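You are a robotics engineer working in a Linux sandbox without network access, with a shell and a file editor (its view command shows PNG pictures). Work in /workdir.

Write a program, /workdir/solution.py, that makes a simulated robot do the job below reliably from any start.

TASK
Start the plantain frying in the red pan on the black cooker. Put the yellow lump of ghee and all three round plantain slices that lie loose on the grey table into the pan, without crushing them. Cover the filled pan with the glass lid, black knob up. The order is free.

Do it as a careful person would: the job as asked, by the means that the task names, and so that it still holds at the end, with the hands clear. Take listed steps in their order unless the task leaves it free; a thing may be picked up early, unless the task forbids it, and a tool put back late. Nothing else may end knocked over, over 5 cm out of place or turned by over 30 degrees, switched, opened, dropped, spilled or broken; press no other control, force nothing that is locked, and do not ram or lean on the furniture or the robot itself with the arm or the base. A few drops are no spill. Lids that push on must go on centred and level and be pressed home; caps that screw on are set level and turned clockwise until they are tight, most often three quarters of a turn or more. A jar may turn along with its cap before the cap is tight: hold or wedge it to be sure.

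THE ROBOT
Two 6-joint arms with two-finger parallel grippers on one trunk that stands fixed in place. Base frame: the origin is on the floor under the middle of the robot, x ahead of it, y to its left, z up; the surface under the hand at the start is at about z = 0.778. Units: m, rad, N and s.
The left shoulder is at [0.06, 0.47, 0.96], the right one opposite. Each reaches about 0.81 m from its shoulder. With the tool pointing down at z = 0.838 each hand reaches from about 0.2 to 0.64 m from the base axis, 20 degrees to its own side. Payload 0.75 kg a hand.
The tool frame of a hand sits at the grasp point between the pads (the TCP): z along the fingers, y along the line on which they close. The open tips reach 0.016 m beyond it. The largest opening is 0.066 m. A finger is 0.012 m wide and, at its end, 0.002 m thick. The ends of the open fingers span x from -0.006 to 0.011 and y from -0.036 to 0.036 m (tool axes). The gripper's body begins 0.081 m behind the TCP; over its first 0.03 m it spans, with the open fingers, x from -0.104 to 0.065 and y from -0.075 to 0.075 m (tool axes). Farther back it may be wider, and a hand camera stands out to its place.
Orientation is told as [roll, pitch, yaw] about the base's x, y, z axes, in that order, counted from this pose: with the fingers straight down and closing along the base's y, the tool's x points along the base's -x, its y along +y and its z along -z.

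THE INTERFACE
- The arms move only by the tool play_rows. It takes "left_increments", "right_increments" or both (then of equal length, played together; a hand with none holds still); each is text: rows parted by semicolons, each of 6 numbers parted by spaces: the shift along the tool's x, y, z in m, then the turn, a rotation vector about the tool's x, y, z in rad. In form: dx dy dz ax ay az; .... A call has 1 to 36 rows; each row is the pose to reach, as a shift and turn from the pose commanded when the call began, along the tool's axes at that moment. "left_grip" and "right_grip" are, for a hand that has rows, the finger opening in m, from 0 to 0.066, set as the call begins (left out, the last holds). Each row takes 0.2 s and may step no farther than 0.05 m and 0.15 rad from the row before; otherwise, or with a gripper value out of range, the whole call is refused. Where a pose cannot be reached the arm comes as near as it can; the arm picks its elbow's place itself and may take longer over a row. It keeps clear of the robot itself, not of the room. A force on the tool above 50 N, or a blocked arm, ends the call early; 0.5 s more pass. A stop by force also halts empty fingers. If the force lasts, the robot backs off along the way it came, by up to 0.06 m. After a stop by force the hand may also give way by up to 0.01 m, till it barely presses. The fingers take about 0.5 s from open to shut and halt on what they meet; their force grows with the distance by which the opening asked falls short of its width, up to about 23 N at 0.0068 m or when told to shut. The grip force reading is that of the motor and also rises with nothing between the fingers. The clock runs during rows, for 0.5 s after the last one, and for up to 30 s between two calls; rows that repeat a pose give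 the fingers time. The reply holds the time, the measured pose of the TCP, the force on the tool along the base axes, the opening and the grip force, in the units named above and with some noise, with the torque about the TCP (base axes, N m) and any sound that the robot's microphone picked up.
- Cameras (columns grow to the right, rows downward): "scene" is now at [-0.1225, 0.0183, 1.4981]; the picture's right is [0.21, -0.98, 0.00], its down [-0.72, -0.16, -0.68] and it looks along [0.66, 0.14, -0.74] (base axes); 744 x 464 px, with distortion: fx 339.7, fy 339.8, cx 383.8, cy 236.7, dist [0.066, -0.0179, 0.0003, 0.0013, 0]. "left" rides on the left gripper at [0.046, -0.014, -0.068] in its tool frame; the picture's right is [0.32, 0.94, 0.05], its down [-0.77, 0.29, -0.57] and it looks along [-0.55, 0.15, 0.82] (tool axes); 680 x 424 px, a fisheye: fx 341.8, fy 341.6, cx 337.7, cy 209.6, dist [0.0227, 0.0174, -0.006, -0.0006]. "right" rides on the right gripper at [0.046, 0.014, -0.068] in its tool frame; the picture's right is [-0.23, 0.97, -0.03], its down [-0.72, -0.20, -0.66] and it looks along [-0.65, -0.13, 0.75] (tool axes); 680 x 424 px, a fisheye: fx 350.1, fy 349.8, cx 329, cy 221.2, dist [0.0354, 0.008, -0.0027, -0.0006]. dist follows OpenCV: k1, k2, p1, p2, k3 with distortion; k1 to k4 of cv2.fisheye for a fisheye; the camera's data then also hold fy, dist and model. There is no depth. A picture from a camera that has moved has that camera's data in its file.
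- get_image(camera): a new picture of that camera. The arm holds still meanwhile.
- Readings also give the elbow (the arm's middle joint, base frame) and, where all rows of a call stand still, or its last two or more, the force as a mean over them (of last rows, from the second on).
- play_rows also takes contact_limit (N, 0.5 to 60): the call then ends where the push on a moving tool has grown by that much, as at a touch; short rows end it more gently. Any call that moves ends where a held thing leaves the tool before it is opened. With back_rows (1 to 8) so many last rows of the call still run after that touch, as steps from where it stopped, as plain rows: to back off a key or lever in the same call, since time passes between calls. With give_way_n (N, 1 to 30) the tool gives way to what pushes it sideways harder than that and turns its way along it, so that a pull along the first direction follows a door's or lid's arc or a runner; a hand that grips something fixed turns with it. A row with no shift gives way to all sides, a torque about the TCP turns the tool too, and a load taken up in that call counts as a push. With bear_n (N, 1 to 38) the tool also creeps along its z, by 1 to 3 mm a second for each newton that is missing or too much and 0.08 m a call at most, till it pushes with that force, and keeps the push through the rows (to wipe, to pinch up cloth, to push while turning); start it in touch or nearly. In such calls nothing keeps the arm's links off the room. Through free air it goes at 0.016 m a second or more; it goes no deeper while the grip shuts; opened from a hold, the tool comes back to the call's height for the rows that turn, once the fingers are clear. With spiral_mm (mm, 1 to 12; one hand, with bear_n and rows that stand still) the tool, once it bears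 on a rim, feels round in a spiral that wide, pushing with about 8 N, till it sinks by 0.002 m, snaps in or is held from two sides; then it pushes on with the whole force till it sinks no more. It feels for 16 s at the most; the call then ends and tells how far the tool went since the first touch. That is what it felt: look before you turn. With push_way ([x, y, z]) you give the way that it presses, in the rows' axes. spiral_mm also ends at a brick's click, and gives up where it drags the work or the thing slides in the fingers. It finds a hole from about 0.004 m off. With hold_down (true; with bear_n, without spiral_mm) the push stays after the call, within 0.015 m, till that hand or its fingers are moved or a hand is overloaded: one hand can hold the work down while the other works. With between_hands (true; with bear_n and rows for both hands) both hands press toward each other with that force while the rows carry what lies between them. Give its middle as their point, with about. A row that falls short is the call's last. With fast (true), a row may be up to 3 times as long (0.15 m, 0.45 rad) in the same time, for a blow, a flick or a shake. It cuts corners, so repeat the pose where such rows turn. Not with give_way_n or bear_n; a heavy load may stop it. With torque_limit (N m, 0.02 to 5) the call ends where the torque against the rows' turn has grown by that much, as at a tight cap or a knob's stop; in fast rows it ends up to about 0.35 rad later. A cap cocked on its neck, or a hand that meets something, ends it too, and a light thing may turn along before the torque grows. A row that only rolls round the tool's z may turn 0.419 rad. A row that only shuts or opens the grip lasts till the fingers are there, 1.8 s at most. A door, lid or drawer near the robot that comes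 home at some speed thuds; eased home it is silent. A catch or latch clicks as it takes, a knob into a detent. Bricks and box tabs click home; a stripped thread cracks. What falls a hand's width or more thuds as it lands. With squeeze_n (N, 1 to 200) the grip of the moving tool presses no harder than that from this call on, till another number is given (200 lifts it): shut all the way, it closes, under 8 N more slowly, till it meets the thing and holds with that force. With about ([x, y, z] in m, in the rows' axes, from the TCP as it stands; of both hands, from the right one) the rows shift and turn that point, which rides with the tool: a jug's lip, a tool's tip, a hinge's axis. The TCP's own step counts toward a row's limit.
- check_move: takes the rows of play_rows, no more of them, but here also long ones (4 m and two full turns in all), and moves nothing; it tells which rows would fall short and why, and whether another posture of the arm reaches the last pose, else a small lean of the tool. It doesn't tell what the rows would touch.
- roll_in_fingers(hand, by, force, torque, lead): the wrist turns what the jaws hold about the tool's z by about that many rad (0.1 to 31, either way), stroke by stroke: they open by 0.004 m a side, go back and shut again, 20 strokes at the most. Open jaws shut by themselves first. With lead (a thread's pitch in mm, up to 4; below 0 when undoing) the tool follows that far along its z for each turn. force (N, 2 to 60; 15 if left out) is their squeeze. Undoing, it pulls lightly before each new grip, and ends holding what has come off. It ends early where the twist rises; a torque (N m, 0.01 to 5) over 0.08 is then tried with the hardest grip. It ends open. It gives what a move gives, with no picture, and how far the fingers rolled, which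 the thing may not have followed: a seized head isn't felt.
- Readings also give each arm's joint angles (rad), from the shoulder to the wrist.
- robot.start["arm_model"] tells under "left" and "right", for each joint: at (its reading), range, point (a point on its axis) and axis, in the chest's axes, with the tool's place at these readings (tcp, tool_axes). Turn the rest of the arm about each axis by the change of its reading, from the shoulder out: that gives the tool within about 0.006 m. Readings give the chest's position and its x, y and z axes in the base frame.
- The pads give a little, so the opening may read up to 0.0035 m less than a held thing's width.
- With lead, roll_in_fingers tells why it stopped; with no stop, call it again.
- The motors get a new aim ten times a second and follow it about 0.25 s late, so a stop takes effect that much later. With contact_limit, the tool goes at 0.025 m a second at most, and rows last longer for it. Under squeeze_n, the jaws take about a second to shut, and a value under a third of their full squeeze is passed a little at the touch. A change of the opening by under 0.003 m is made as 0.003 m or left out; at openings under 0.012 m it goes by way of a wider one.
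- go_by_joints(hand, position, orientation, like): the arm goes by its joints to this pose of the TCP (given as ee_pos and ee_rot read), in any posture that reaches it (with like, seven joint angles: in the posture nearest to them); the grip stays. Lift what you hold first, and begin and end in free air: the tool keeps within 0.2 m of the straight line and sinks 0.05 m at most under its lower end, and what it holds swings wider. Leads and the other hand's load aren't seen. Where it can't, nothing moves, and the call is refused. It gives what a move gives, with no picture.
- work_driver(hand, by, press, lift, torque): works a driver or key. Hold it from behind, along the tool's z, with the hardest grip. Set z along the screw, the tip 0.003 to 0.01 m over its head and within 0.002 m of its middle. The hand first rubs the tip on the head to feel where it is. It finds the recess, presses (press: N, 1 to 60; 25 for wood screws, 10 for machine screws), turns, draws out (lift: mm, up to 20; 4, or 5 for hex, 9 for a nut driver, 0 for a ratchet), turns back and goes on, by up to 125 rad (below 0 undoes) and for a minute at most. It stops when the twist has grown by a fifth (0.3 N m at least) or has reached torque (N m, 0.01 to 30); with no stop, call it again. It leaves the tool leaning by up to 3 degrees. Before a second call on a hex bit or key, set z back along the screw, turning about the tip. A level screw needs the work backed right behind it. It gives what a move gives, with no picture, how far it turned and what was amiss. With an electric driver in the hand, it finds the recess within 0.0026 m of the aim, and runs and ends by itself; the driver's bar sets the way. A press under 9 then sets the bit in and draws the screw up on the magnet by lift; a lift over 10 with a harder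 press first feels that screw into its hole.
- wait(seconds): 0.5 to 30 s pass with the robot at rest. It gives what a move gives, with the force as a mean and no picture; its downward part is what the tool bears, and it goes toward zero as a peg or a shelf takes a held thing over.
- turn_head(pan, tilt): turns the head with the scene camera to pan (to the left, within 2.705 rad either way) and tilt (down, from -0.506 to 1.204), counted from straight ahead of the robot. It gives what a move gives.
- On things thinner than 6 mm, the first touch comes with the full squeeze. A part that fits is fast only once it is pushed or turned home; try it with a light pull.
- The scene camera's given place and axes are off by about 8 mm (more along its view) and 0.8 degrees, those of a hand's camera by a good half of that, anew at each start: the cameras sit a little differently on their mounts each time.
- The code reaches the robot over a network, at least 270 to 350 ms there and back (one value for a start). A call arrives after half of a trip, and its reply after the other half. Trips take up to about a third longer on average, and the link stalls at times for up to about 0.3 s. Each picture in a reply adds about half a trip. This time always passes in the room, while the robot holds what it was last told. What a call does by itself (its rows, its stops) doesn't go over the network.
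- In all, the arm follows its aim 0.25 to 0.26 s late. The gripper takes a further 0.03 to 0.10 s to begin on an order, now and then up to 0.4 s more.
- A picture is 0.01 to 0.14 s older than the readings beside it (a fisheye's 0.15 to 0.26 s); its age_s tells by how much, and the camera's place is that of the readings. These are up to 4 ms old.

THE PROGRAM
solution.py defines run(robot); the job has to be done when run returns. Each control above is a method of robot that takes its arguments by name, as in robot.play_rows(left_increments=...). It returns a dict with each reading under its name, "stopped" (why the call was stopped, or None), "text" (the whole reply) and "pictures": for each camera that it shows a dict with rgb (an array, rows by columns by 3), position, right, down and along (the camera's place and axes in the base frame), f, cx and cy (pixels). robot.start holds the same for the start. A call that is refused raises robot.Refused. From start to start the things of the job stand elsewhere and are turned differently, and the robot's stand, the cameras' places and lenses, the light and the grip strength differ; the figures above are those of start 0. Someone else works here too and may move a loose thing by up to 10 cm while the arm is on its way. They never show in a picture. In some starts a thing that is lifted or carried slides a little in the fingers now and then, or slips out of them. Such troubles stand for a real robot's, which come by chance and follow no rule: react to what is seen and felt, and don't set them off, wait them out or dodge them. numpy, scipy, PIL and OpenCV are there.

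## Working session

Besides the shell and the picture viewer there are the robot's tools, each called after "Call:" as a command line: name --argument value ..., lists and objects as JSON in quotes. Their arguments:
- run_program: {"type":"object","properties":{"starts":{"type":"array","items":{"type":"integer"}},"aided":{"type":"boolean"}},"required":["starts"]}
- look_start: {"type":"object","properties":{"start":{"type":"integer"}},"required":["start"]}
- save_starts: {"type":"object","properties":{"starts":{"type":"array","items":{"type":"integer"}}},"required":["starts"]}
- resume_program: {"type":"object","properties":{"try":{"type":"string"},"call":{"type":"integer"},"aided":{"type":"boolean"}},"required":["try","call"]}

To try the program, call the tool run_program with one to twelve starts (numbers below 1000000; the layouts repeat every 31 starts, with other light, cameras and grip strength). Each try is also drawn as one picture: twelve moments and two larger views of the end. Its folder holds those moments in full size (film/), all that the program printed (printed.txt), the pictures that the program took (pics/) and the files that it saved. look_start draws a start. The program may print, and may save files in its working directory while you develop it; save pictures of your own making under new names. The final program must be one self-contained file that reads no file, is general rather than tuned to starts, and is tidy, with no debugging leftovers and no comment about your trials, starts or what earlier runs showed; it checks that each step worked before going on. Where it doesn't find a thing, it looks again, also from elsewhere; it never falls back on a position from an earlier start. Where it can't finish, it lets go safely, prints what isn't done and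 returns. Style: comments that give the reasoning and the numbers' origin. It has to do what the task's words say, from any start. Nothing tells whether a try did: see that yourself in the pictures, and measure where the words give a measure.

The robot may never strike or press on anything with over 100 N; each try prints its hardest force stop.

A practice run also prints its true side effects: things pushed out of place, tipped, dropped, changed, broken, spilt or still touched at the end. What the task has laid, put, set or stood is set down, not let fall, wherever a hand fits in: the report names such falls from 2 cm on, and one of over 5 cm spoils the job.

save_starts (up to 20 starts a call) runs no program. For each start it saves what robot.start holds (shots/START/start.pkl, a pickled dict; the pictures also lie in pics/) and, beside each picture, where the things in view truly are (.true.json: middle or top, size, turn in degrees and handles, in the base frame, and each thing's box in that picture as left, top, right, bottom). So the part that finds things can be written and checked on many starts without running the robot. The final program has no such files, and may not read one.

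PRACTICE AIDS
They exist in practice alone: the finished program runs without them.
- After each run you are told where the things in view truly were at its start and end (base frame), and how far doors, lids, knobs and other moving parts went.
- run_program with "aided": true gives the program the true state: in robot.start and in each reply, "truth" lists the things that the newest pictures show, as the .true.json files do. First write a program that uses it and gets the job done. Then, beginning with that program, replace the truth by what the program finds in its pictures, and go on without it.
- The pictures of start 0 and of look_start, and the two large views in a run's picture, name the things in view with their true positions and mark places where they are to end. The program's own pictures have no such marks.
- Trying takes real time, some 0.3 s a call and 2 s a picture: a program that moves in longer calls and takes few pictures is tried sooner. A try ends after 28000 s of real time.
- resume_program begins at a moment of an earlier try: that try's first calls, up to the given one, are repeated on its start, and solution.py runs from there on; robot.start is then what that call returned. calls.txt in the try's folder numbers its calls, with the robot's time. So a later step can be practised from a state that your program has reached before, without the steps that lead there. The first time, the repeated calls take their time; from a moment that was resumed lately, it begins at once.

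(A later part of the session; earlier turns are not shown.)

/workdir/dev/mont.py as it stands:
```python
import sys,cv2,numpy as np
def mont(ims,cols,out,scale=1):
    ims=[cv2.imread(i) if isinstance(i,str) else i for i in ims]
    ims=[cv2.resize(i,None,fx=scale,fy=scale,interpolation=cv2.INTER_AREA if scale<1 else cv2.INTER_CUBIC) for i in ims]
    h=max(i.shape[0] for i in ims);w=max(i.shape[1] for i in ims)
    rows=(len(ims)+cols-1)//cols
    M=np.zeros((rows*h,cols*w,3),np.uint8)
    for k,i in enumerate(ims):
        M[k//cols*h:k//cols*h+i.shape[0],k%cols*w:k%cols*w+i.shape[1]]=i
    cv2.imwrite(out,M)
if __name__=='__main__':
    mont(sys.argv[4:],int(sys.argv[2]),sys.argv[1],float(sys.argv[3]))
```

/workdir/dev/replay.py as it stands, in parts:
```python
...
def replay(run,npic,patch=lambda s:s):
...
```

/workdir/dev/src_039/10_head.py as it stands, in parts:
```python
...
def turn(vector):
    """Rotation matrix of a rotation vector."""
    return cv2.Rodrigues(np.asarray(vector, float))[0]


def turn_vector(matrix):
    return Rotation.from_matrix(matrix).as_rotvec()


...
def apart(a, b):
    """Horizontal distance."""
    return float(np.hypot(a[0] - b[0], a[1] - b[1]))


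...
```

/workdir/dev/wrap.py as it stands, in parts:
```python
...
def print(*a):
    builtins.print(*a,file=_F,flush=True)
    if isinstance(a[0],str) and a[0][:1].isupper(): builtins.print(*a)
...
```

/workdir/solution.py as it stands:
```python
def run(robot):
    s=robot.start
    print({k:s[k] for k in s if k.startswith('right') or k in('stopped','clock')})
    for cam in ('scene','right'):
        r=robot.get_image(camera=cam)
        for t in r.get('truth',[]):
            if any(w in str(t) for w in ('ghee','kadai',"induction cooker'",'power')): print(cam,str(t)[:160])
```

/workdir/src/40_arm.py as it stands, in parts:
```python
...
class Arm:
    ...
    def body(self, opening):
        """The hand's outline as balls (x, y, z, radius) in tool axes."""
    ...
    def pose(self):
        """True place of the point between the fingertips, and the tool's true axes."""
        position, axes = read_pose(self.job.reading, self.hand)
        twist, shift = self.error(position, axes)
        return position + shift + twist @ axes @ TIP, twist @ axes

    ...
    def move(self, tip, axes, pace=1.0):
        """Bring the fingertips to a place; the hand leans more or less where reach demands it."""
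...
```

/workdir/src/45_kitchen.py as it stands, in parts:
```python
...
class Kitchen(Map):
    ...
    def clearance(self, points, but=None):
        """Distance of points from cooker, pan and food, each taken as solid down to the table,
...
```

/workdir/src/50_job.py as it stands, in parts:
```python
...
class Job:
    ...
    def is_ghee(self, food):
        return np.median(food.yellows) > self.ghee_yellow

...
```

```bash
cd /workdir && dev/build.sh; cat src/40_arm.py
```

```text
1722 solution.py
# ---------------------------------------------------------------- the arms

class Arm:
    """One arm's geometry and moves. Targets are true places of the point between the fingertips.

    The shoulder's friction makes a rising hand trail its command by up to 4 cm, a sinking one
    by a few millimetres. So every exact place is approached from above, and lifts are generous.
    """

    def __init__(self, job, hand):
        self.job, self.hand = job, hand
        start = job.reading
        model = start["arm_model"][hand]
        shoulder, elbow, wrist = (np.array(model["point"][i]) for i in (1, 3, 5))
        self.shoulder = shoulder + start["chest position"]
        self.upper, self.fore = np.linalg.norm(elbow - shoulder), np.linalg.norm(wrist - elbow)
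        self.wrist = np.array(model["tool_axes"]) @ (wrist - model["tcp"])
        self.least_rise = (np.arcsin((elbow - shoulder)[2] / self.upper)
                           - (model["range"][1][1] - model["at"][1]))
        self.command = read_pose(start, hand)
        self.frictions = []                     # the bearing after each move of a sinking shoulder
        camera, (position, axes) = start["pictures"][hand], self.command
        self.lens = (camera["position"] - position) @ axes
        along, down = (np.array(camera[way]) @ axes for way in ("along", "down"))
        self.camera_body = self.lens - 0.01 * along
        # The camera's freest line of sight is midway between the fingers, just above their tips.
        self.sight = unit(unit(TIP - self.lens) - 0.12 * down)
        self.rest = None                        # the pose in which what it holds was last supported

    # Geometry; position and axes are the TCP's and may be stacks of them.

    def azimuth(self, place):
        return np.arctan2(place[1] - self.shoulder[1], place[0] - self.shoulder[0])

    def posture(self, position, axes):
        """Elbow, wrist, and by how much the wrist could go farther out."""
        wrist = position + axes @ self.wrist
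        span = wrist - self.shoulder
        out, length = unit(span * [1, 1, 0]), np.linalg.norm(span, axis=-1, keepdims=True)
        slope = np.arcsin(span[..., 2:] / length)

        def elbow_at(rise):
            return self.shoulder + self.upper * (np.cos(rise) * out + np.sin(rise) * UP)

        cosine = (self.upper ** 2 + length ** 2 - self.fore ** 2) / (2 * self.upper * length)
        # Reach ends at the shoulder's stop, or with the elbow 0.24 rad short of straight.
        farthest = elbow_at(np.maximum(self.least_rise, slope + 0.12))
        return (elbow_at(slope + np.arccos(np.clip(cosine, -1, 1))), wrist,
                self.fore - np.linalg.norm(wrist - farthest, axis=-1))

    def reaches(self, position, axes, spare=0.001):
        """In reach, and with the wrist bent down: a straight one can't turn the hand sideways."""
        elbow, wrist, left = self.posture(position, axes)
        under = unit(np.cross(np.cross(UP, wrist - self.shoulder), wrist - elbow))
        return (left > spare) & ((under * axes[..., 2]).sum(-1) > 0.2)

    def bend(self, position, axes):
        """The elbow's angle. Under about 1 rad, the hand bobs by millimetres at every order."""
        length = np.linalg.norm(position + axes @ self.wrist - self.shoulder, axis=-1)
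        return 2 * np.arccos(np.minimum(length / (self.upper + self.fore), 1))

    def twists(self, position, axes):
        """Turn and shift of the TCP for one radian of each joint, as columns."""
        elbow, wrist, _ = self.posture(position, axes)
        side, forearm = unit(np.cross(UP, wrist - self.shoulder)), unit(wrist - elbow)
        lines = [(UP, self.shoulder), (side, self.shoulder), (side, elbow), (forearm, wrist),
                 (unit(np.cross(forearm, axes[:, 2])), wrist), (axes[:, 2], wrist)]
        return np.array([[*axis, *np.cross(axis, position - point)] for axis, point in lines]).T

    def body(self, opening):
        """The hand's outline as balls (x, y, z, radius) in tool axes."""
        points = [*finger_outline(1, opening), *finger_outline(-1, opening)]
        points += itertools.product((-0.021, 0.021), np.linspace(-0.075, 0.075, 11),
                                    (-0.081, -0.1))                                     # rail
        points += itertools.product((-0.104, -0.06), (-0.022, 0.022), (-0.085, -0.12))  # bracket
        balls = [(*point, 0.0) for point in points] + [(*self.camera_body, 0.013)]
        return np.array(balls + [(-0.008, 0.0, z, 0.03) for z in (-0.12, -0.16, -0.2)])

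    # Readings.

    def error(self, position, axes):
        world = self.job.map
        return world.arm_error(self.hand, self.twists(position, axes), world.latest.get(self.hand))

    def wrist_error(self):
        position, axes = read_pose(self.job.reading, self.hand)
        twist, shift = self.error(position, axes)
        return shift + (twist - np.eye(3)) @ axes @ self.wrist

    def pose(self):
        """True place of the point between the fingertips, and the tool's true axes."""
        position, axes = read_pose(self.job.reading, self.hand)
        twist, shift = self.error(position, axes)
        return position + shift + twist @ axes @ TIP, twist @ axes

    @property
    def tip(self):
        return self.pose()[0]

    @property
    def opening(self):
        return self.job.reading[self.hand + "_gripper_width"]

    @property
    def bearing(self):
        """The moment in N m that holds the shoulder up besides its motor: friction and touch.
        Unlike the force reading itself, it is free of the elbow's friction."""
        position, axes = read_pose(self.job.reading, self.hand)
        lever = position + axes @ self.wrist - self.shoulder
        return np.cross(lever, self.job.reading[self.hand + "_force"]) @ unit(np.cross(lever, UP))

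    def touches(self):
        """Friction at rest is a quarter more than in motion; 0.9 N m is three times the noise."""
        return self.bearing > 1.25 * np.percentile(self.frictions or [2.5], 75) + 0.9

    # Moves.

    def call(self, rows, **options):
        text = ";".join(" ".join(f"{number:.5f}" for number in row) for row in rows)
        before = self.job.reading[self.hand + "_joint angles"][1]
        self.job.reading = self.job.robot.play_rows(**{self.hand + "_increments": text}, **options)
        position, axes = read_pose(self.job.reading, self.hand)
        trace('%.1f'%self.job.reading['clock'],self.hand[0],len(rows),'cmd',self.command[0],'err',np.round(1000*(position-self.command[0]),1),np.round(np.degrees(turn_vector(axes@self.command[1].T)),1),'b %.1f'%self.bearing,'w',self.opening,self.job.reading[self.hand+'_grasp_force'],'q',self.job.reading[self.hand+'_joint angles'],self.job.reading['stopped']) #dbg
        # Twice as far off as friction and load leave a free arm.
        astray = (np.linalg.norm(position - self.command[0]) > 0.08
                  or np.linalg.norm(turn_vector(axes.T @ self.command[1])) > 0.22)
        if self.job.reading["stopped"] or astray:
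            self.command = position, axes       # the next rows count from where it halted
            reason = self.job.reading["stopped"] or "it fell short"
            kind = Slip if "held thing" in reason else Bump
            raise kind(f"the {self.hand} arm halted: {reason}")
        if self.job.reading[self.hand + "_joint angles"][1] > before + 0.012:
            self.frictions.append(self.bearing)

    def play(self, position, axes, pace):
        """Go straight to a commanded pose of the TCP, easing in and out; pace 1 is the fastest."""
        while True:
            start, frame = self.command
            whole = np.concatenate([(position - start) @ frame, turn_vector(frame.T @ axes)])
            # Easing makes the longest row pi / 2 times the mean; rows allow 0.05 m and 0.15 rad.
            rows = max(np.linalg.norm(whole[:3]) / 0.03, np.linalg.norm(whole[3:]) / 0.09) / pace
            share = min(1.0, 35 / max(rows, 1))
            whole *= share
            self.command = start + frame @ whole[:3], frame @ turn(whole[3:])
            ease = 0.5 - 0.5 * np.cos(np.linspace(0, np.pi, int(rows * share) + 2)[1:])
            self.call(ease[:, None] * whole)
            if share == 1.0:
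                return

    def resync(self):
        """Set the command anew: rows count from it, and it drifts where one falls short."""
        position, axes = self.command
        with contextlib.suppress(self.job.robot.Refused):
            self.job.reading = self.job.robot.go_by_joints(
                hand=self.hand, position=position.tolist(),
                orientation=Rotation.from_matrix(axes @ DOWN).as_euler("xyz").tolist(),
                like=[float(angle) for angle in self.job.reading[self.hand + "_joint angles"]])

    def move(self, tip, axes, pace=1.0):
        """Bring the fingertips to a place; the hand leans more or less where reach demands it."""
        side = unit(np.cross(tip - self.shoulder, UP))
        for lean in sorted(np.arange(-50, 100) * 0.01, key=abs):
            true_axes = turn(lean * side) @ axes
            position = tip - true_axes @ TIP
            twist, shift = self.error(position, true_axes)
            if self.reaches(position - shift, twist.T @ true_axes):
                return self.play(position - shift, twist.T @ true_axes, pace)
        raise Trouble(f"{np.round(tip, 2)} is out of the {self.hand} arm's reach")

    def nudge(self, shift, pace=0.5):
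        """Shift the fingertips a little by waist, shoulder and wrist. The elbow stays, since
        a nearly straight arm would turn each of its millimetres into several in height."""
        position, axes = self.command
        goal = position + axes @ TIP + shift
        for _ in range(4):
            tip, wrist = position + axes @ TIP, position + axes @ self.wrist
            side = unit(np.cross(UP, wrist - self.shoulder))
            lines = [(side, wrist), (side, self.shoulder), (UP, self.shoulder)]
            effect = np.column_stack([np.cross(axis, tip - point) for axis, point in lines])
            for (axis, point), angle in zip(lines, np.linalg.solve(effect, goal - tip)):
                swing = turn(axis * angle)
                position, axes = point + swing @ (position - point), swing @ axes
        self.play(position, axes, pace)

    def sidestep(self, distance, pace=0.5):
        """Turn the waist to the right, which is away from the cooker."""
        self.nudge(distance * heading(self.azimuth(self.tip) - np.pi / 2), pace)

    def swing_up(self, height, pace=0.5):
        """Raise the command by the shoulder alone, which always stays within reach."""
        position, axes = self.command
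        side = unit(np.cross(position + axes @ self.wrist - self.shoulder, UP))
        swing = turn(side * height / apart(position, self.shoulder))
        self.play(self.shoulder + swing @ (position - self.shoulder), swing @ axes, pace)

    def descend(self, goal, beyond=0.0):
        """Sink onto a place in ever shorter steps, each making good the sideways error, and on
        by up to beyond. Ends at a touch, and tells whether there was one."""
        for _ in range(25):
            gap = goal - self.tip
            if gap[2] > beyond - 0.0015:
                return False
            # The arm gives about 1 mm for each newton, so a last step of 3 mm touches lightly.
            sideways = np.clip(flat(gap), -0.012, 0.012) * (gap[2] < -0.003)
            self.nudge(sideways + min(0.6 * gap[2], -0.003) * UP)
            if self.touches():
                return True
        raise Trouble(f"the {self.hand} hand doesn't come down")

    def grip(self, opening, squeeze=FULL_SQUEEZE):
        self.call(np.zeros((1, 6)), squeeze_n=squeeze,
                  **{self.hand + "_grip": float(np.clip(opening, 0, OPEN))})
```

```bash
cd /workdir && sed -n 1,130p src/45_kitchen.py; cat dev/replay.py; cat dev/wrap.py; cat dev/resume2.py; cat dev/foodonly.py
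```

```text
# ---------------------------------------------------------------- what is where

class Food:
    """A piece of food outside the pan."""

    def __init__(self, landmark, blob):
        self.landmark, self.support = landmark, blob.support
        self.shape = blob                   # the sighting from most nearly above
        self.yellows = []                   # its colour in each picture of the hand's camera
        self.last = None                    # the view and the ray of the newest sighting
        self.grasp = self.seat = None       # the tool's axes as it was taken; its place in them


class Kitchen(Map):
    """The map, with the things of the job as its landmarks."""

    # The pan's cross-section, as shares of its radius and depth: floor, wall, rim and handle.
    PAN_PROFILE = np.array([(0.0, 0.06), (0.62, 0.06), (0.85, 0.3), (1.0, 1.0), (1.25, 1.42),
                            (1.39, 1.42)])

    def __init__(self, arms):
        super().__init__(arms)
        self.pan = self.cooker = self.knob = None       # the cooker's is its far right corner
        self.rims = self.walls = None       # the bare pan, as the head and the right hand saw it
        self.open_views = {hand: [] for hand in arms}   # taken with the fingers wide open
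        self.tips = {hand: {1: [], -1: []} for hand in arms}
        self.food = []
        self.lenient = False                # whether a piece counts that the cooker partly hides
        self.filling = []                   # places of the food in the pan, from its centre
        self.berth = 0.0                    # the cooker counts as so much larger once it was bumped

    def level(self, support):
        top = self.where(self.cooker)[2]
        return {"table": self.table, "cooker": top, "pan": top + 0.004}[support]

    def spot(self, food):
        """A piece's place, on the line of its newest sighting in case it was moved a little."""
        view, ray = food.last
        sight = view.axes @ ray
        return view.origin + sight * (sight @ (self.where(food.landmark) - view.origin))

    def beside_cooker(self, points):
        """Horizontal distance from the cooker. Its corners are rounded by 15 mm, and its far
        side lies 3 mm beyond the edge that the pictures show."""
        ahead, left = (heading(self.extra(self.cooker) + angle) for angle in (0, np.pi / 2))
        local = (points - self.where(self.cooker) - 0.003 * ahead) @ np.column_stack([-ahead, left])
        beyond = np.maximum(abs(local - COOKER_SIZE / 2) - COOKER_SIZE / 2 + 0.015, 0)
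        return np.maximum(np.linalg.norm(beyond, axis=-1) - 0.015, 0)

    def surface(self, view, ray):
        """What a piece of food on this ray lies on, and that surface's level."""
        rim = self.where(self.pan)
        if apart(view.on_level(ray, rim[2]), rim) < self.extra(self.pan):
            support = "pan"
        elif self.beside_cooker(view.on_level(ray, self.level("cooker"))) == 0:
            support = "cooker"
        else:
            support = "table"
        return support, self.level(support)

    def clearance(self, points, but=None):
        """Distance of points from cooker, pan and food, each taken as solid down to the table,
        so that a hand which is clear stays clear on its way straight up."""
        def distance(sideways, top):
            return np.hypot(np.maximum(sideways, 0), np.maximum(points[..., 2] - top, 0))

        def radius(centre):
            return np.linalg.norm((points - centre)[..., :2], axis=-1)

        rim, top = self.where(self.pan), self.level("cooker")
        least, out = distance(self.beside_cooker(points) - self.berth, top), radius(rim)
        shares = np.linspace(*self.PAN_PROFILE[[1, -1], 0], 15)[1:]
        if but and but.support == "cooker":     # there the hand has to feel for the handles instead
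            least, shares = np.inf, shares[shares < 1.1]
        for share in shares:
            height = top + (rim[2] - top) * np.interp(share, *self.PAN_PROFILE.T)
            least = np.minimum(least, distance(abs(out - share * self.extra(self.pan)), height))
        lumps = [self.where(food.landmark) for food in self.food if food is not but]
        for lump in lumps + [rim + offset for offset in self.filling]:
            least = np.minimum(least, distance(radius(lump) - FOOD_RADIUS, lump[2] + FOOD_MIDDLE))
        return least

    # Sightings. In each, doubt is how far off the camera's own error may show a thing: 6 mm
    # for the head once it is in the map, and up to 5 cm for a hand, whose arm errs by degrees.

    def note_fingertips(self, view):
        """The open fingers' tips, seen by the hand's own camera, show how that camera sits.
        The room passes behind them, so only they stay dark in all pictures so far."""
        views, tips = self.open_views[view.camera], self.tips[view.camera]
        if view.opening < OPEN - 0.002 or all(len(found) >= 3 for found in tips.values()):
            return
        views.append(view)
        brightest = np.max([cv2.GaussianBlur(each.grey, (0, 0), 0.7) for each in views], axis=0)
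        for side, found in tips.items():
            tip = find_fingertip(view, brightest, side)
            found += [] if tip is None else [tip]
        if all(tips.values()):
            self.sightings.get(views[0], []).clear()        # one sighting holds the median of all
            self.note(views[0], "tips", None,
                      view.rays([np.median(found, axis=0) for found in tips.values()]))
            self.solve((200, 20))
            self.place(view)
        print('tips',view.camera,{s:np.array(t).tolist() for s,t in tips.items()},self.value[view.camera,"mount"]*1000) #dbg

    def rim_in(self, view, span):
        """Places on the pan's rim, sought within span of where it was; None if it isn't seen."""
        if self.pan is None:
            guess, radius = AHEAD + (self.table + COOKER_HEIGHT + PAN_DEPTH) * UP, PAN_RADIUS
        else:
            guess, radius = self.where(self.pan), self.extra(self.pan)
        ring = search_ring(view, guess, radius * np.linspace(0.9, 1.1, 11), span)
        places = trace_ring(view, *ring, 0.01)
        print('  rim',view.camera,len(places),*( [fit_circle(places)[0]-guess,'%.4f'%fit_circle(places)[1]] if len(places)>5 else [])) #dbg
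        return places if len(places) > 0.3 * len(ANGLES) else None

    def note_pan(self, view, doubt):
        """Enter the rim. If it is farther off than the camera can err, the pan has been moved."""
        places = self.rim_in(view, 0.25 if self.pan is None else 0.13)
        if places is None:
            return False
        centre = fit_circle(places)[0]
        if self.pan is None:
            self.pan = self.landmark(centre, COOKER_HEIGHT + PAN_DEPTH, 0.004, PAN_RADIUS, 0.004)
        elif apart(centre, self.where(self.pan)) > doubt:
            print('  PAN MOVED') #dbg
            height, radius = self.value[self.pan][2:]
            self.pan = self.landmark(centre, height, 0.001, radius, 0.001)
        self.note(view, "ring", self.pan, view.rays_to(places))
        return True

"""replay(run, npic) -> (module dict, job) with the run's own solution.py, stopped at the first call after picture npic"""
import pickle,sys,os,builtins
class Stop(BaseException): pass
def replay(run,npic,patch=lambda s:s):
    d='/workdir/runs/'+run.replace('_','_start');L=pickle.load(open(d+'/log.pkl','rb'));os.chdir('/tmp')
    G={};exec(patch(open(d+'/solution.py').read()),G);jobs=[];views=[]
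    G['print']=lambda *a:None
    J=G['Job'];init=J.__init__;look=J.look
    def i2(s,r): jobs.append(s);init(s,r)
    def l2(s,c): v=look(s,c);views.append(v);return v
    J.__init__=i2;J.look=l2
    class R:
        start=L[0][2];Refused=KeyError;i=0;n=0
        def __getattr__(s,name):
            def f(**k):
                R.i+=1
                if R.n>=npic or R.i>=len(L): raise Stop
                assert L[R.i][0]==name,(R.i,name,L[R.i][0])
                R.n+=name=='get_image';return L[R.i][2]
            return f
    try: G['_run'](G['_Robot'](R()))
    except Stop: pass
    return G,jobs[0],views

# ---- development wrapper
import builtins,pickle,traceback
np.set_printoptions(precision=4,suppress=True,linewidth=220)
_F=open('trace.txt','w');_LOG=[];_T={};_N=[0]
def trace(*a): builtins.print('      .',*a,file=_F,flush=True)
def print(*a):
    builtins.print(*a,file=_F,flush=True)
    if isinstance(a[0],str) and a[0][:1].isupper(): builtins.print(*a)
class _Robot:
    def __init__(s,r): s.r=r;s.start=r.start;s.Refused=r.Refused;_LOG.append(('start',{},r.start));s.tr(r.start)
    def tr(s,r):
        for t in r.get('truth') or []:
            k=t['name']
            if k=='plantain slice':
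                near=[q for q in _T if q.startswith(k) and apart(_T[q]['centre'],t['centre'])<.02];k=near[0] if near else k+str(len(_T))
            _T[k]=t
    def __getattr__(s,n):
        def f(**k):
            r=getattr(s.r,n)(**k);_LOG.append((n,k,r));s.tr(r)
            if n=='get_image':_N[0]+=1;builtins.print('  [pic %d call %d %s]'%(_N[0],len(_LOG)-1,k['camera']),file=_F,flush=True)
            return r
        return f
def report(job,tag):
    K=job.map;o=[]
    if 'induction cooker' in _T:
        ck=_T['induction cooker'];z0=ck['foot_top_z'][0];yaw=np.radians(ck['yaw']);cor=np.array(ck['centre'])+.155*heading(yaw)+.1915*heading(yaw-np.pi/2)+[0,0,.03]
        r=lambda v:np.round(1000*np.array(v),1)
        o+=['table',r(K.table-z0),'corner',r(K.where(K.cooker)-cor),'pan',r(K.where(K.pan)-[*_T['red kadai pan']['centre'][:2],z0+.125])]
        F=np.array([t['centre'] for k,t in _T.items() if k.startswith('plantain s') or k=='ghee lump'])
        for f in K.food:
            p=K.where(f.landmark);o+=[r(p-F[np.linalg.norm(F-p,axis=1).argmin()])]
        if K.knob is not None and 'glass pan lid' in _T: o+=['knob',r(K.where(K.knob)-_T['glass pan lid']['handles'][0])]
    print('  report',tag,*o)
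def lidtruth():
    if 'glass pan lid' in _T:
        l,p=_T['glass pan lid'],_T['red kadai pan'];print('  lidtruth',np.array(l['centre'])-p['centre'],'tilt',l['tilt'],'foot',round(l['foot_top_z'][0]-p['foot_top_z'][0],4))
_run=run
def run(robot):
    try: _run(_Robot(robot))
    except Exception: print('Crash',traceback.format_exc())
    finally: pickle.dump(_LOG,open('log.pkl','wb'))
MODEL={'left': {'at': [0.87022, 0.11938, 0.0, 1.2315, 0.0007, 1.80153, 0.87022], 'range': [[-3.05433, 3.05433], [-1.81514, 1.22173], [0.0, 0.0], [0.03491, 3.10669], [-3.05433, 3.05433], [-1.8326, 2.19911], [-3.05433, 3.05433]], 'point': [[0.06, 0.47, -0.0481], [0.06, 0.47, 0.0], [0.06, 0.47, 0.0], [0.1212, 0.3975, 0.2908], [0.247, 0.2482, 0.3344], [0.3099, 0.1736, 0.3562], [0.3091, 0.1745, 0.2514]], 'axis': [[0.0, 0.0, -1.0], [0.7645, 0.6446, 0.0], [0.0, 0.0, 0.0], [0.7645, 0.6446, 0.0], [-0.6291, 0.7461, -0.2181], [0.7646, 0.6445, -0.0006], [0.0075, -0.0079, 0.9999]], 'slides': [False, False, False, False, False, False, False], 'tcp': [0.3085, 0.1752, 0.1565], 'tool_axes': [[-1.0, -0.0006, 0.0067], [-0.0006, 1.0, 0.0079], [-0.0067, 0.0079, -0.9999]]}, 'right': {'at': [1.04563, 0.24452, 0.0, 1.06133, -0.00017, 1.84987, 1.04423], 'range': [[-3.05433, 3.05433], [-1.81514, 1.22173], [0.0, 0.0], [0.03491, 3.10669], [-3.05433, 3.05433], [-1.8326, 2.19911], [-3.05433, 3.05433]], 'point': [[0.06, -0.47, -0.048], [0.06, -0.47, 0.0], [0.06, -0.47, 0.0], [0.1254, -0.3571, 0.2766], [0.2222, -0.1901, 0.329], [0.2706, -0.1066, 0.3552], [0.2698, -0.1079, 0.2505]], 'axis': [[0.0, 0.0, 1.0], [-0.8652, 0.5014, 0.0], [0.0, 0.0, 0.0], [-0.8652, 0.5014, 0.0], [0.4839, 0.8351, 0.2618], [-0.8652, 0.5014, -0.0001], [-0.0071, -0.0124, -0.9999]], 'slides': [False, False, False, False, False, False, False], 'tcp':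 [0.2692, -0.1091, 0.1555], 'tool_axes': [[-1.0, -0.0006, 0.0063], [-0.0007, 0.9999, -0.0124], [-0.0063, -0.0124, -0.9999]]}}
CHEST=[0.0001, -0.0001, 0.96]
_run0=run
def _run(robot):
    job=Job(robot);job.laid=3;job.patience=10
    job.survey_cooker();job.fill_pan();job.park(job.right);print('Missing',job.missing())
class _Fresh:
    def __init__(s,r):
        s.r=r;s.Refused=r.Refused;s.start=dict(r.wait(seconds=.5));s.start['arm_model']=MODEL
        s.start['pictures']={c:r.get_image(camera=c)['pictures'][c] for c in ('left','right')}
        s.start.setdefault('chest position',CHEST)
    def __getattr__(s,n): return getattr(s.r,n)
def run(robot): _run0(_Fresh(robot))
def _run(robot):
    job=Job(robot);job.patience=12
    job.survey_cooker();job.fill_pan();job.park(job.right);print('Missing',job.missing())
```

```bash
cd /workdir && python dev/ends.py 046; cat dev/ends.py
```

```text
import sys,glob,json,numpy as np,cv2
sys.path.insert(0,'/workdir/dev')
from mont import mont
ims=[]
for d in sorted(glob.glob('/workdir/runs/%s_start*'%sys.argv[1])):
    im=cv2.imread(sorted(glob.glob(d+'/pics/*right.png'))[-1])[0:260,190:490].copy();cv2.putText(im,d.split('start')[-1],(3,20),0,.7,(255,0,0),2);ims.append(im)
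mont(ims,6,'/workdir/dev/m1.png',.85)
```

View /workdir/dev/m1.png

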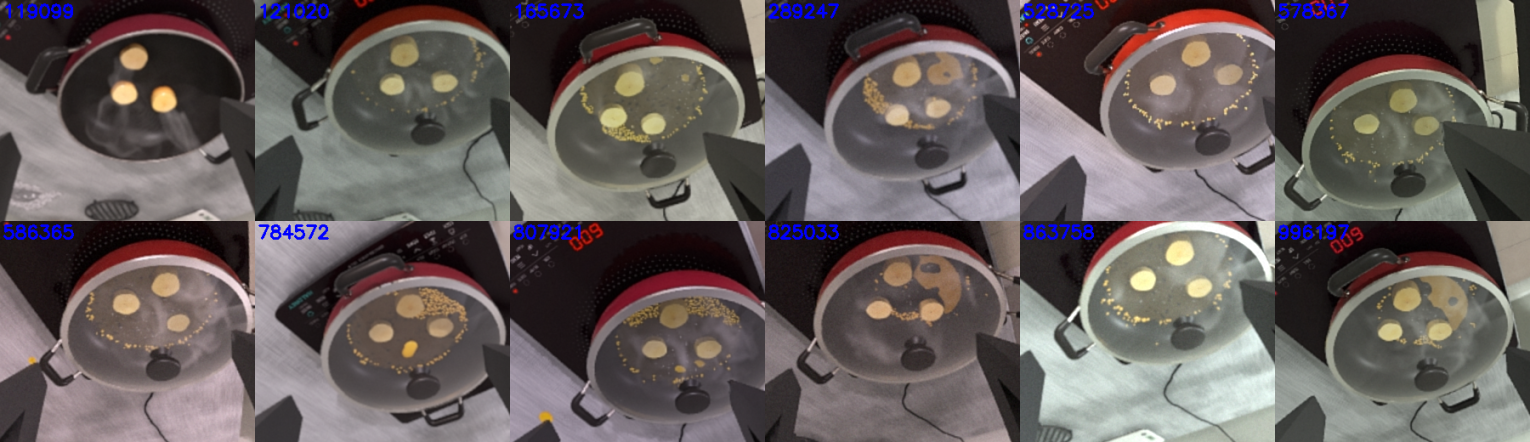

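```bash
cd /workdir; cp -r src dev/src_046; ls runs/*/log.pkl | tr '\n' ' ' | sed 's#runs/##g;s#/log.pkl##g' | tail -c 1200; echo; sed -n 1,110p src/10_head.py
```

```text
tart2 012_start3 013_start0 013_start1 013_start2 013_start5 013_start7 014_start0 014_start1 014_start14 014_start16 014_start2 014_start4 014_start5 014_start6 015_start1 015_start14 015_start16 015_start21 015_start23 015_start28 015_start3 015_start4 015_start6 015_start8 016_start13 016_start14 016_start21 016_start28 016_start3 016_start4 017_start10 017_start11 017_start12 017_start17 017_start34 017_start45 017_start47 017_start54 017_start59 017_start9 018_start14 018_start16 018_start45 018_start47 019_start10 019_start12 019_start14 019_start16 019_start45 019_start47 020_start107 020_start18 020_start19 020_start22 020_start24 020_start25 020_start65 020_start76 020_start78 020_start90 021_start76 022_start24 022_start78 023_start78 024_start78 025_start18 025_start22 025_start26 025_start29 025_start4 025_start76 026_start22 027_start107 027_start18 027_start19 027_start25 027_start26 027_start27 027_start29 027_start30 027_start65 027_start90 028_start26 028_start29 029_start12 029_start26 029_start4 029_start7 029_start78 029_start9 030_start107 030_start26 030_start28 030_start59 030_start65 030_start7 036_start623844 037_start623844 038_start623844 043_start328930 
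"""Put the ghee and the plantain slices into the pan and cover it with the lid.

The right hand moves the food, the left hand the lid. The arms' readings are some degrees
off, so all pictures go into one least-squares map that holds the things' places together
with the cameras' errors. Each thing is looked at again just before it is touched, and each
step is checked in a picture afterwards. Units: m, rad and N, in the base frame.
"""
import contextlib
import itertools

import cv2
import numpy as np
from scipy import ndimage
from scipy.spatial.transform import Rotation

UP = np.array([0.0, 0.0, 1.0])
DOWN = np.diag([-1.0, 1.0, -1.0])       # the tool's axes at roll = pitch = yaw = 0
AHEAD = np.array([0.47, 0.0, 0.0])      # middle of the area that both hands reach

# Usual sizes of the things. They only start the search; the map measures them anew.
TABLE_Z = 0.778
COOKER_HEIGHT = 0.06
COOKER_SIZE = np.array([0.31, 0.38])
PAN_DEPTH = 0.065
PAN_RADIUS = 0.118                      # inner edge of the steel rim
LID_RADIUS = 0.119                      # middle of the lid's steel band
LID_RISE = 0.004                        # height of that band over the rim, with the lid seated
KNOB_HEIGHT = 0.055                     # middle of the knob's cap over the lid's foot
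KNOB_WIDTH = 0.042
FOOD_MIDDLE = 0.006                     # half the thickness of a slice or of the ghee
FOOD_RADIUS = 0.022
PIECES = 4                              # the ghee and three slices

# The hand, in tool axes, from the robot's data.
TIP = np.array([0.003, 0.0, 0.016])     # midway between the fingers' ends
TIP_HALF_WIDTH = 0.005
OPEN = 0.066
FULL_SQUEEZE = 200                      # this value of squeeze_n lifts the limit on the grip

ANGLES = np.linspace(0, 2 * np.pi, 120, endpoint=False)     # 6 mm apart on the pan's rim


class Trouble(Exception):
    """A step could not be done."""


class Bump(Trouble):
    """A hand has met something where it expected free room."""


class Slip(Trouble):
    """The robot reports that a held thing has left the hand."""


# ---------------------------------------------------------------- geometry

def unit(vectors):
    return vectors / np.linalg.norm(vectors, axis=-1, keepdims=True)


def turn(vector):
    """Rotation matrix of a rotation vector."""
    return cv2.Rodrigues(np.asarray(vector, float))[0]


def turn_vector(matrix):
    return Rotation.from_matrix(matrix).as_rotvec()


def heading(angle):
    return np.array([np.cos(angle), np.sin(angle), 0.0])


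def flat(vector):
    return np.array([vector[0], vector[1], 0.0])


def apart(a, b):
    """Horizontal distance."""
    return float(np.hypot(a[0] - b[0], a[1] - b[1]))


def circle(centre, radii):
    """Places on level circles, as an array of angles by radii."""
    ways = np.column_stack([np.cos(ANGLES), np.sin(ANGLES), np.zeros_like(ANGLES)])
    return centre + ways[:, None, :] * np.asarray(radii)[..., None]


def on_table(places):
    """Whether places lie in the part of the room where the table is sought."""
    return (places[..., 0] > 0.2) & (places[..., 0] < 1.0) & (abs(places[..., 1]) < 0.7)


def attitude(azimuth, lean):
    """Tool axes with the fingers leaning from straight down toward the azimuth, closing level."""
    angles = np.stack(np.broadcast_arrays(azimuth, np.pi - np.asarray(lean)), -1)
    return Rotation.from_euler("ZY", angles).as_matrix()


def combinations(*ranges):
    return [grid.ravel() for grid in np.meshgrid(*ranges)]


def read_pose(reading, hand):
    axes = Rotation.from_euler("xyz", reading[hand + "_ee_rot"]).as_matrix() @ DOWN
    return np.array(reading[hand + "_ee_pos"], float), axes


def finger_outline(side, opening):
    """Corners of one finger's cross-sections, from its end to its root."""
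```

```bash
cd /workdir && cat > dev/p1.py <<'E'
import sys,re,builtins,numpy as np
sys.path.insert(0,'/workdir/dev')
from replay import replay
from multiprocessing import Pool
HOOK='''
OUT=[]
def path_room(job,arm,tip,axes,but,tag):
    start,frame=arm.pose();balls=arm.body(OPEN);r=[]
    for s in np.linspace(0,1,11):
        A=frame@turn(s*turn_vector(frame.T@axes));p=start+s*(tip-start)-A@TIP+balls[:,:3]@A.T
        r.append((job.map.clearance(p,but)-balls[:,3]).min())
    arm.move(tip,axes,0.5)
    OUT.append('%s z0 %3.0f len %3.0f room %s err %s'%(tag,1000*(start[2]-job.map.table),1000*apart(start,tip),np.round(1000*np.array(r)).astype(int),np.round(1000*(arm.tip-tip))))
'''
def patch(s):
    s,n=re.subn(r'arm.move\((self.aim\(food, offset\) \+ (?:height|self.OVER) \* UP), axes, 0.5\)',r'path_room(self,arm,\1,axes,food,"ghee " if self.is_ghee(food) else "slice")',s)
    assert n==1
    return s+HOOK
def one(run):
    try:
        G,job,views=replay(run,999,patch);return [run+' '+o for o in G['OUT']]
    except BaseException as e: return [run+' '+repr(e)]
if __name__=='__main__':
    with Pool(4,maxtasksperchild=1) as p:
        for o in p.imap(one,sys.argv[1:]): print('\n'.join(o),flush=True)
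E
nproc; OMP_NUM_THREADS=1 timeout 560 python dev/p1.py 027_107 027_18 027_25 027_27 027_29 027_30 027_65 027_90 029_12 029_26 029_4 029_7 029_78 029_9
```

```text
2
027_107 slice z0  50 len  58 room [76 71 66 62 58 54 50 47 43 40 37] err [ -6.   0. -11.]
027_107 slice z0  43 len  55 room [34 34 34 32 31 30 29 27 27 25 24] err [ -6.  -3. -11.]
027_107 slice z0  32 len  69 room [ 9 10 11 12 14 16 20 24 28 33 38] err [ -6.  -1. -15.]
027_107 slice z0  43 len  55 room [32 32 32 31 30 30 29 29 30 30 30] err [ -6.  -0. -15.]
027_107 ghee  z0  85 len  95 room [26 22 18 15 14 18 19 17 16 16 15] err [ 0.  2. 10.]
027_107 ghee  z0  65 len  98 room [12  8  5  4  8 15 13 12 13 15 15] err [ -6.  -0. -12.]
027_107 ghee  z0  43 len  56 room [43 43 43 43 44 44 44 45 47 46 45] err [ -7.  -0. -14.]
027_107 ghee  z0  44 len  59 room [48 48 47 48 48 48 49 50 51 49 49] err [ -5.  -1. -12.]
027_18 slice z0  50 len  37 room [67 64 61 58 55 52 49 46 44 41 39] err [-5.  0. -9.]
027_18 slice z0  38 len  49 room [29 29 30 30 29 28 27 26 26 26 26] err [ -5.  -4. -10.]
027_18 slice z0  56 len  44 room [53 50 47 44 41 39 36 34 33 31 30] err [ 1. -2.  6.]
027_18 ghee  z0  51 len  49 room [21 22 19 17 14 13 12 12 11 10 10] err [ 0. -2.  7.]
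027_25 slice z0  68 len  23 room [71 67 64 61 57 54 51 48 45 41 38] err [-6. -0. -8.]
027_25 slice z0  57 len  39 room [28 27 26 26 26 27 28 28 29 30 31] err [ -6.  -1. -10.]
027_25 slice z0  54 len  44 room [39 38 37 36 34 33 32 32 32 32 33] err [ -6.  -1. -10.]
027_25 ghee  z0  49 len  50 room [24 24 24 23 20 17 15 14 13 14 13] err [ -3.  -3. -10.]
027_27 slice z0  57 len  29 room [63 60 57 54 52 49 47 44 42 39 37] err [-5.  2. -7.]
027_27 slice z0  51 len  38 room [21 21 22 23 25 26 26 27 29 31 33] err [-6. -0. -8.]
027_27 slice z0  63 len  38 room [44 46 44 42 40 38 37 36 35 35 35] err [-0.  1.  7.]
027_27 ghee  z0  60 len  44 room [30 29 29 29 26 23 20 18 16 15 15] err [ 2. -2.  7.]
027_29 slice z0  68 len  22 room [68 65 62 59 56 52 49 46 43 40 37] err [-8.  1. -8.]
027_29 slice z0  59 len  38 room [28 27 27 26 27 27 29 29 29 30 32] err [-5. -0. -9.]
027_29 slice z0  56 len  45 room [41 40 39 37 36 35 33 33 32 33 34] err [ -5.   0. -12.]
027_29 ghee  z0  57 len  44 room [21 21 22 23 22 19 18 16 16 16 16] err [ -3.  -2. -11.]
027_30 slice z0  54 len  32 room [60 58 55 53 50 48 46 44 42 40 38] err [-5.  0. -9.]
027_30 slice z0  52 len  39 room [22 22 23 24 25 25 26 27 29 31 32] err [ -6.  -0. -10.]
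027_30 slice z0  62 len  42 room [34 33 31 29 28 27 27 27 27 28 30] err [-0.  0.  8.]
027_30 ghee  z0  59 len  52 room [28 27 28 25 22 19 17 15 15 13 12] err [-1. -2.  7.]
027_65 slice z0  56 len  44 room [84 80 76 71 67 63 59 55 51 47 43] err [-4. -4. -9.]
027_65 slice z0  44 len  56 room [42 40 39 38 37 35 34 32 30 29 28] err [-4. -4. -8.]
027_65 slice z0  42 len  58 room [40 38 37 35 35 34 32 30 28 27 26] err [ -6.  -5. -10.]
027_65 slice z0  42 len  58 room [51 48 45 41 38 36 33 32 31 30 30] err [ -4.  -4. -13.]
027_65 ghee  z0  45 len  55 room [23 22 21 20 17 15 13 12 11 10  9] err [ -3.  -5. -13.]
027_90 slice z0  50 len  47 room [71 67 64 60 56 53 50 47 44 41 38] err [ -4.  -3. -10.]
027_90 slice z0  43 len  50 room [34 34 34 33 31 30 28 27 26 24 23] err [ -5.  -2. -12.]
027_90 slice z0  42 len  52 room [14 12 11 10  8  8  7  8 10 12 15] err [ -5.  -0. -14.]
027_90 ghee  z0  49 len  61 room [ 6 11 11 11 12 16 20 23 27 31 35] err [ -4.  -0. -11.]
027_90 ghee  z0  44 len  55 room [37 35 33 32 30 28 27 25 24 23 23] err [ -5.  -3. -11.]
029_12 slice z0  58 len  35 room [69 66 63 59 56 53 50 47 44 41 39] err [-5. -0. -7.]
029_12 slice z0  47 len  45 room [29 28 27 27 27 26 26 26 27 28 29] err [-5. -4. -9.]
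029_12 slice z0  44 len  48 room [19 19 19 18 19 19 20 22 24 27 29] err [ -5.  -0. -12.]
029_12 ghee  z0  42 len  53 room [20 19 19 19 17 15 13 13 12 11 11] err [ -3.  -4. -12.]
029_12 ghee  z0  40 len  55 room [24 22 21 20 20 18 16 15 14 13 12] err [ -2.  -4. -11.]
029_26 slice z0  53 len  35 room [66 63 60 57 54 51 48 46 43 41 38] err [-7. -1. -9.]
029_26 slice z0  48 len  45 room [30 29 28 27 27 26 26 26 27 28 28] err [ -4.  -4. -10.]
029_26 slice z0  43 len  51 room [13 13 12 13 13 14 15 17 20 23 26] err [ -3.  -3. -11.]
029_26 ghee  z0  37 len  55 room [18 17 16 16 17 16 14 13 13 11 11] err [ -5.  -3. -13.]
029_4 slice z0  56 len  34 room [66 63 60 57 54 51 48 46 43 41 38] err [ -7.   0. -10.]
029_4 slice z0  49 len  44 room [25 24 23 23 23 24 24 24 25 26 27] err [ -5.  -1. -11.]
029_4 slice z0  45 len  46 room [29 30 29 29 29 29 29 29 31 32 35] err [ -5.   0. -13.]
029_4 ghee  z0  42 len  54 room [17 17 17 17 15 13 12 12 11 10 11] err [ -5.  -4. -13.]
029_7 slice z0  64 len  15 room [64 62 59 56 54 51 49 46 43 41 38] err [-7. -2. -6.]
029_7 slice z0  58 len  35 room [28 29 29 30 30 30 31 31 31 31 32] err [-6. -1. -8.]
029_7 slice z0  55 len  38 room [31 33 34 36 35 34 33 32 32 32 32] err [-5. -2. -9.]
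029_7 ghee  z0  51 len  47 room [28 27 27 25 22 19 17 15 14 14 14] err [-3. -4. -7.]
029_78 slice z0  41 len  55 room [71 71 69 65 61 57 53 50 46 44 41] err [-5. -2. -9.]
029_78 slice z0  42 len  57 room [31 32 32 32 30 30 28 27 26 25 25] err [ -7.  -1. -12.]
029_78 slice z0  38 len  68 room [ 9 14 19 22 27 31 36 41 42 43 45] err [ -4.  -0. -12.]
029_78 slice z0  41 len  56 room [39 38 37 36 35 35 34 34 35 33 33] err [ -4.  -5. -14.]
029_78 ghee  z0  69 len 105 room [15 11  7  5 10 15 13 14 14 16 18] err [ -6.  -1. -14.]
029_78 ghee  z0  42 len  58 room [36 36 36 35 34 33 32 31 30 29 29] err [ -4.  -4. -14.]
029_9 slice z0  55 len  38 room [73 70 66 62 59 55 52 49 45 42 39] err [ -6.  -4. -10.]
029_9 slice z0  47 len  45 room [33 31 30 29 28 28 27 27 27 28 29] err [ -7.  -3. -11.]
029_9 slice z0  45 len  45 room [30 29 29 29 29 29 29 30 30 32 34] err [ -4.  -1. -12.]
029_9 ghee  z0  42 len  54 room [25 23 22 22 21 19 17 16 14 13 12] err [ -5.  -5. -12.]
```

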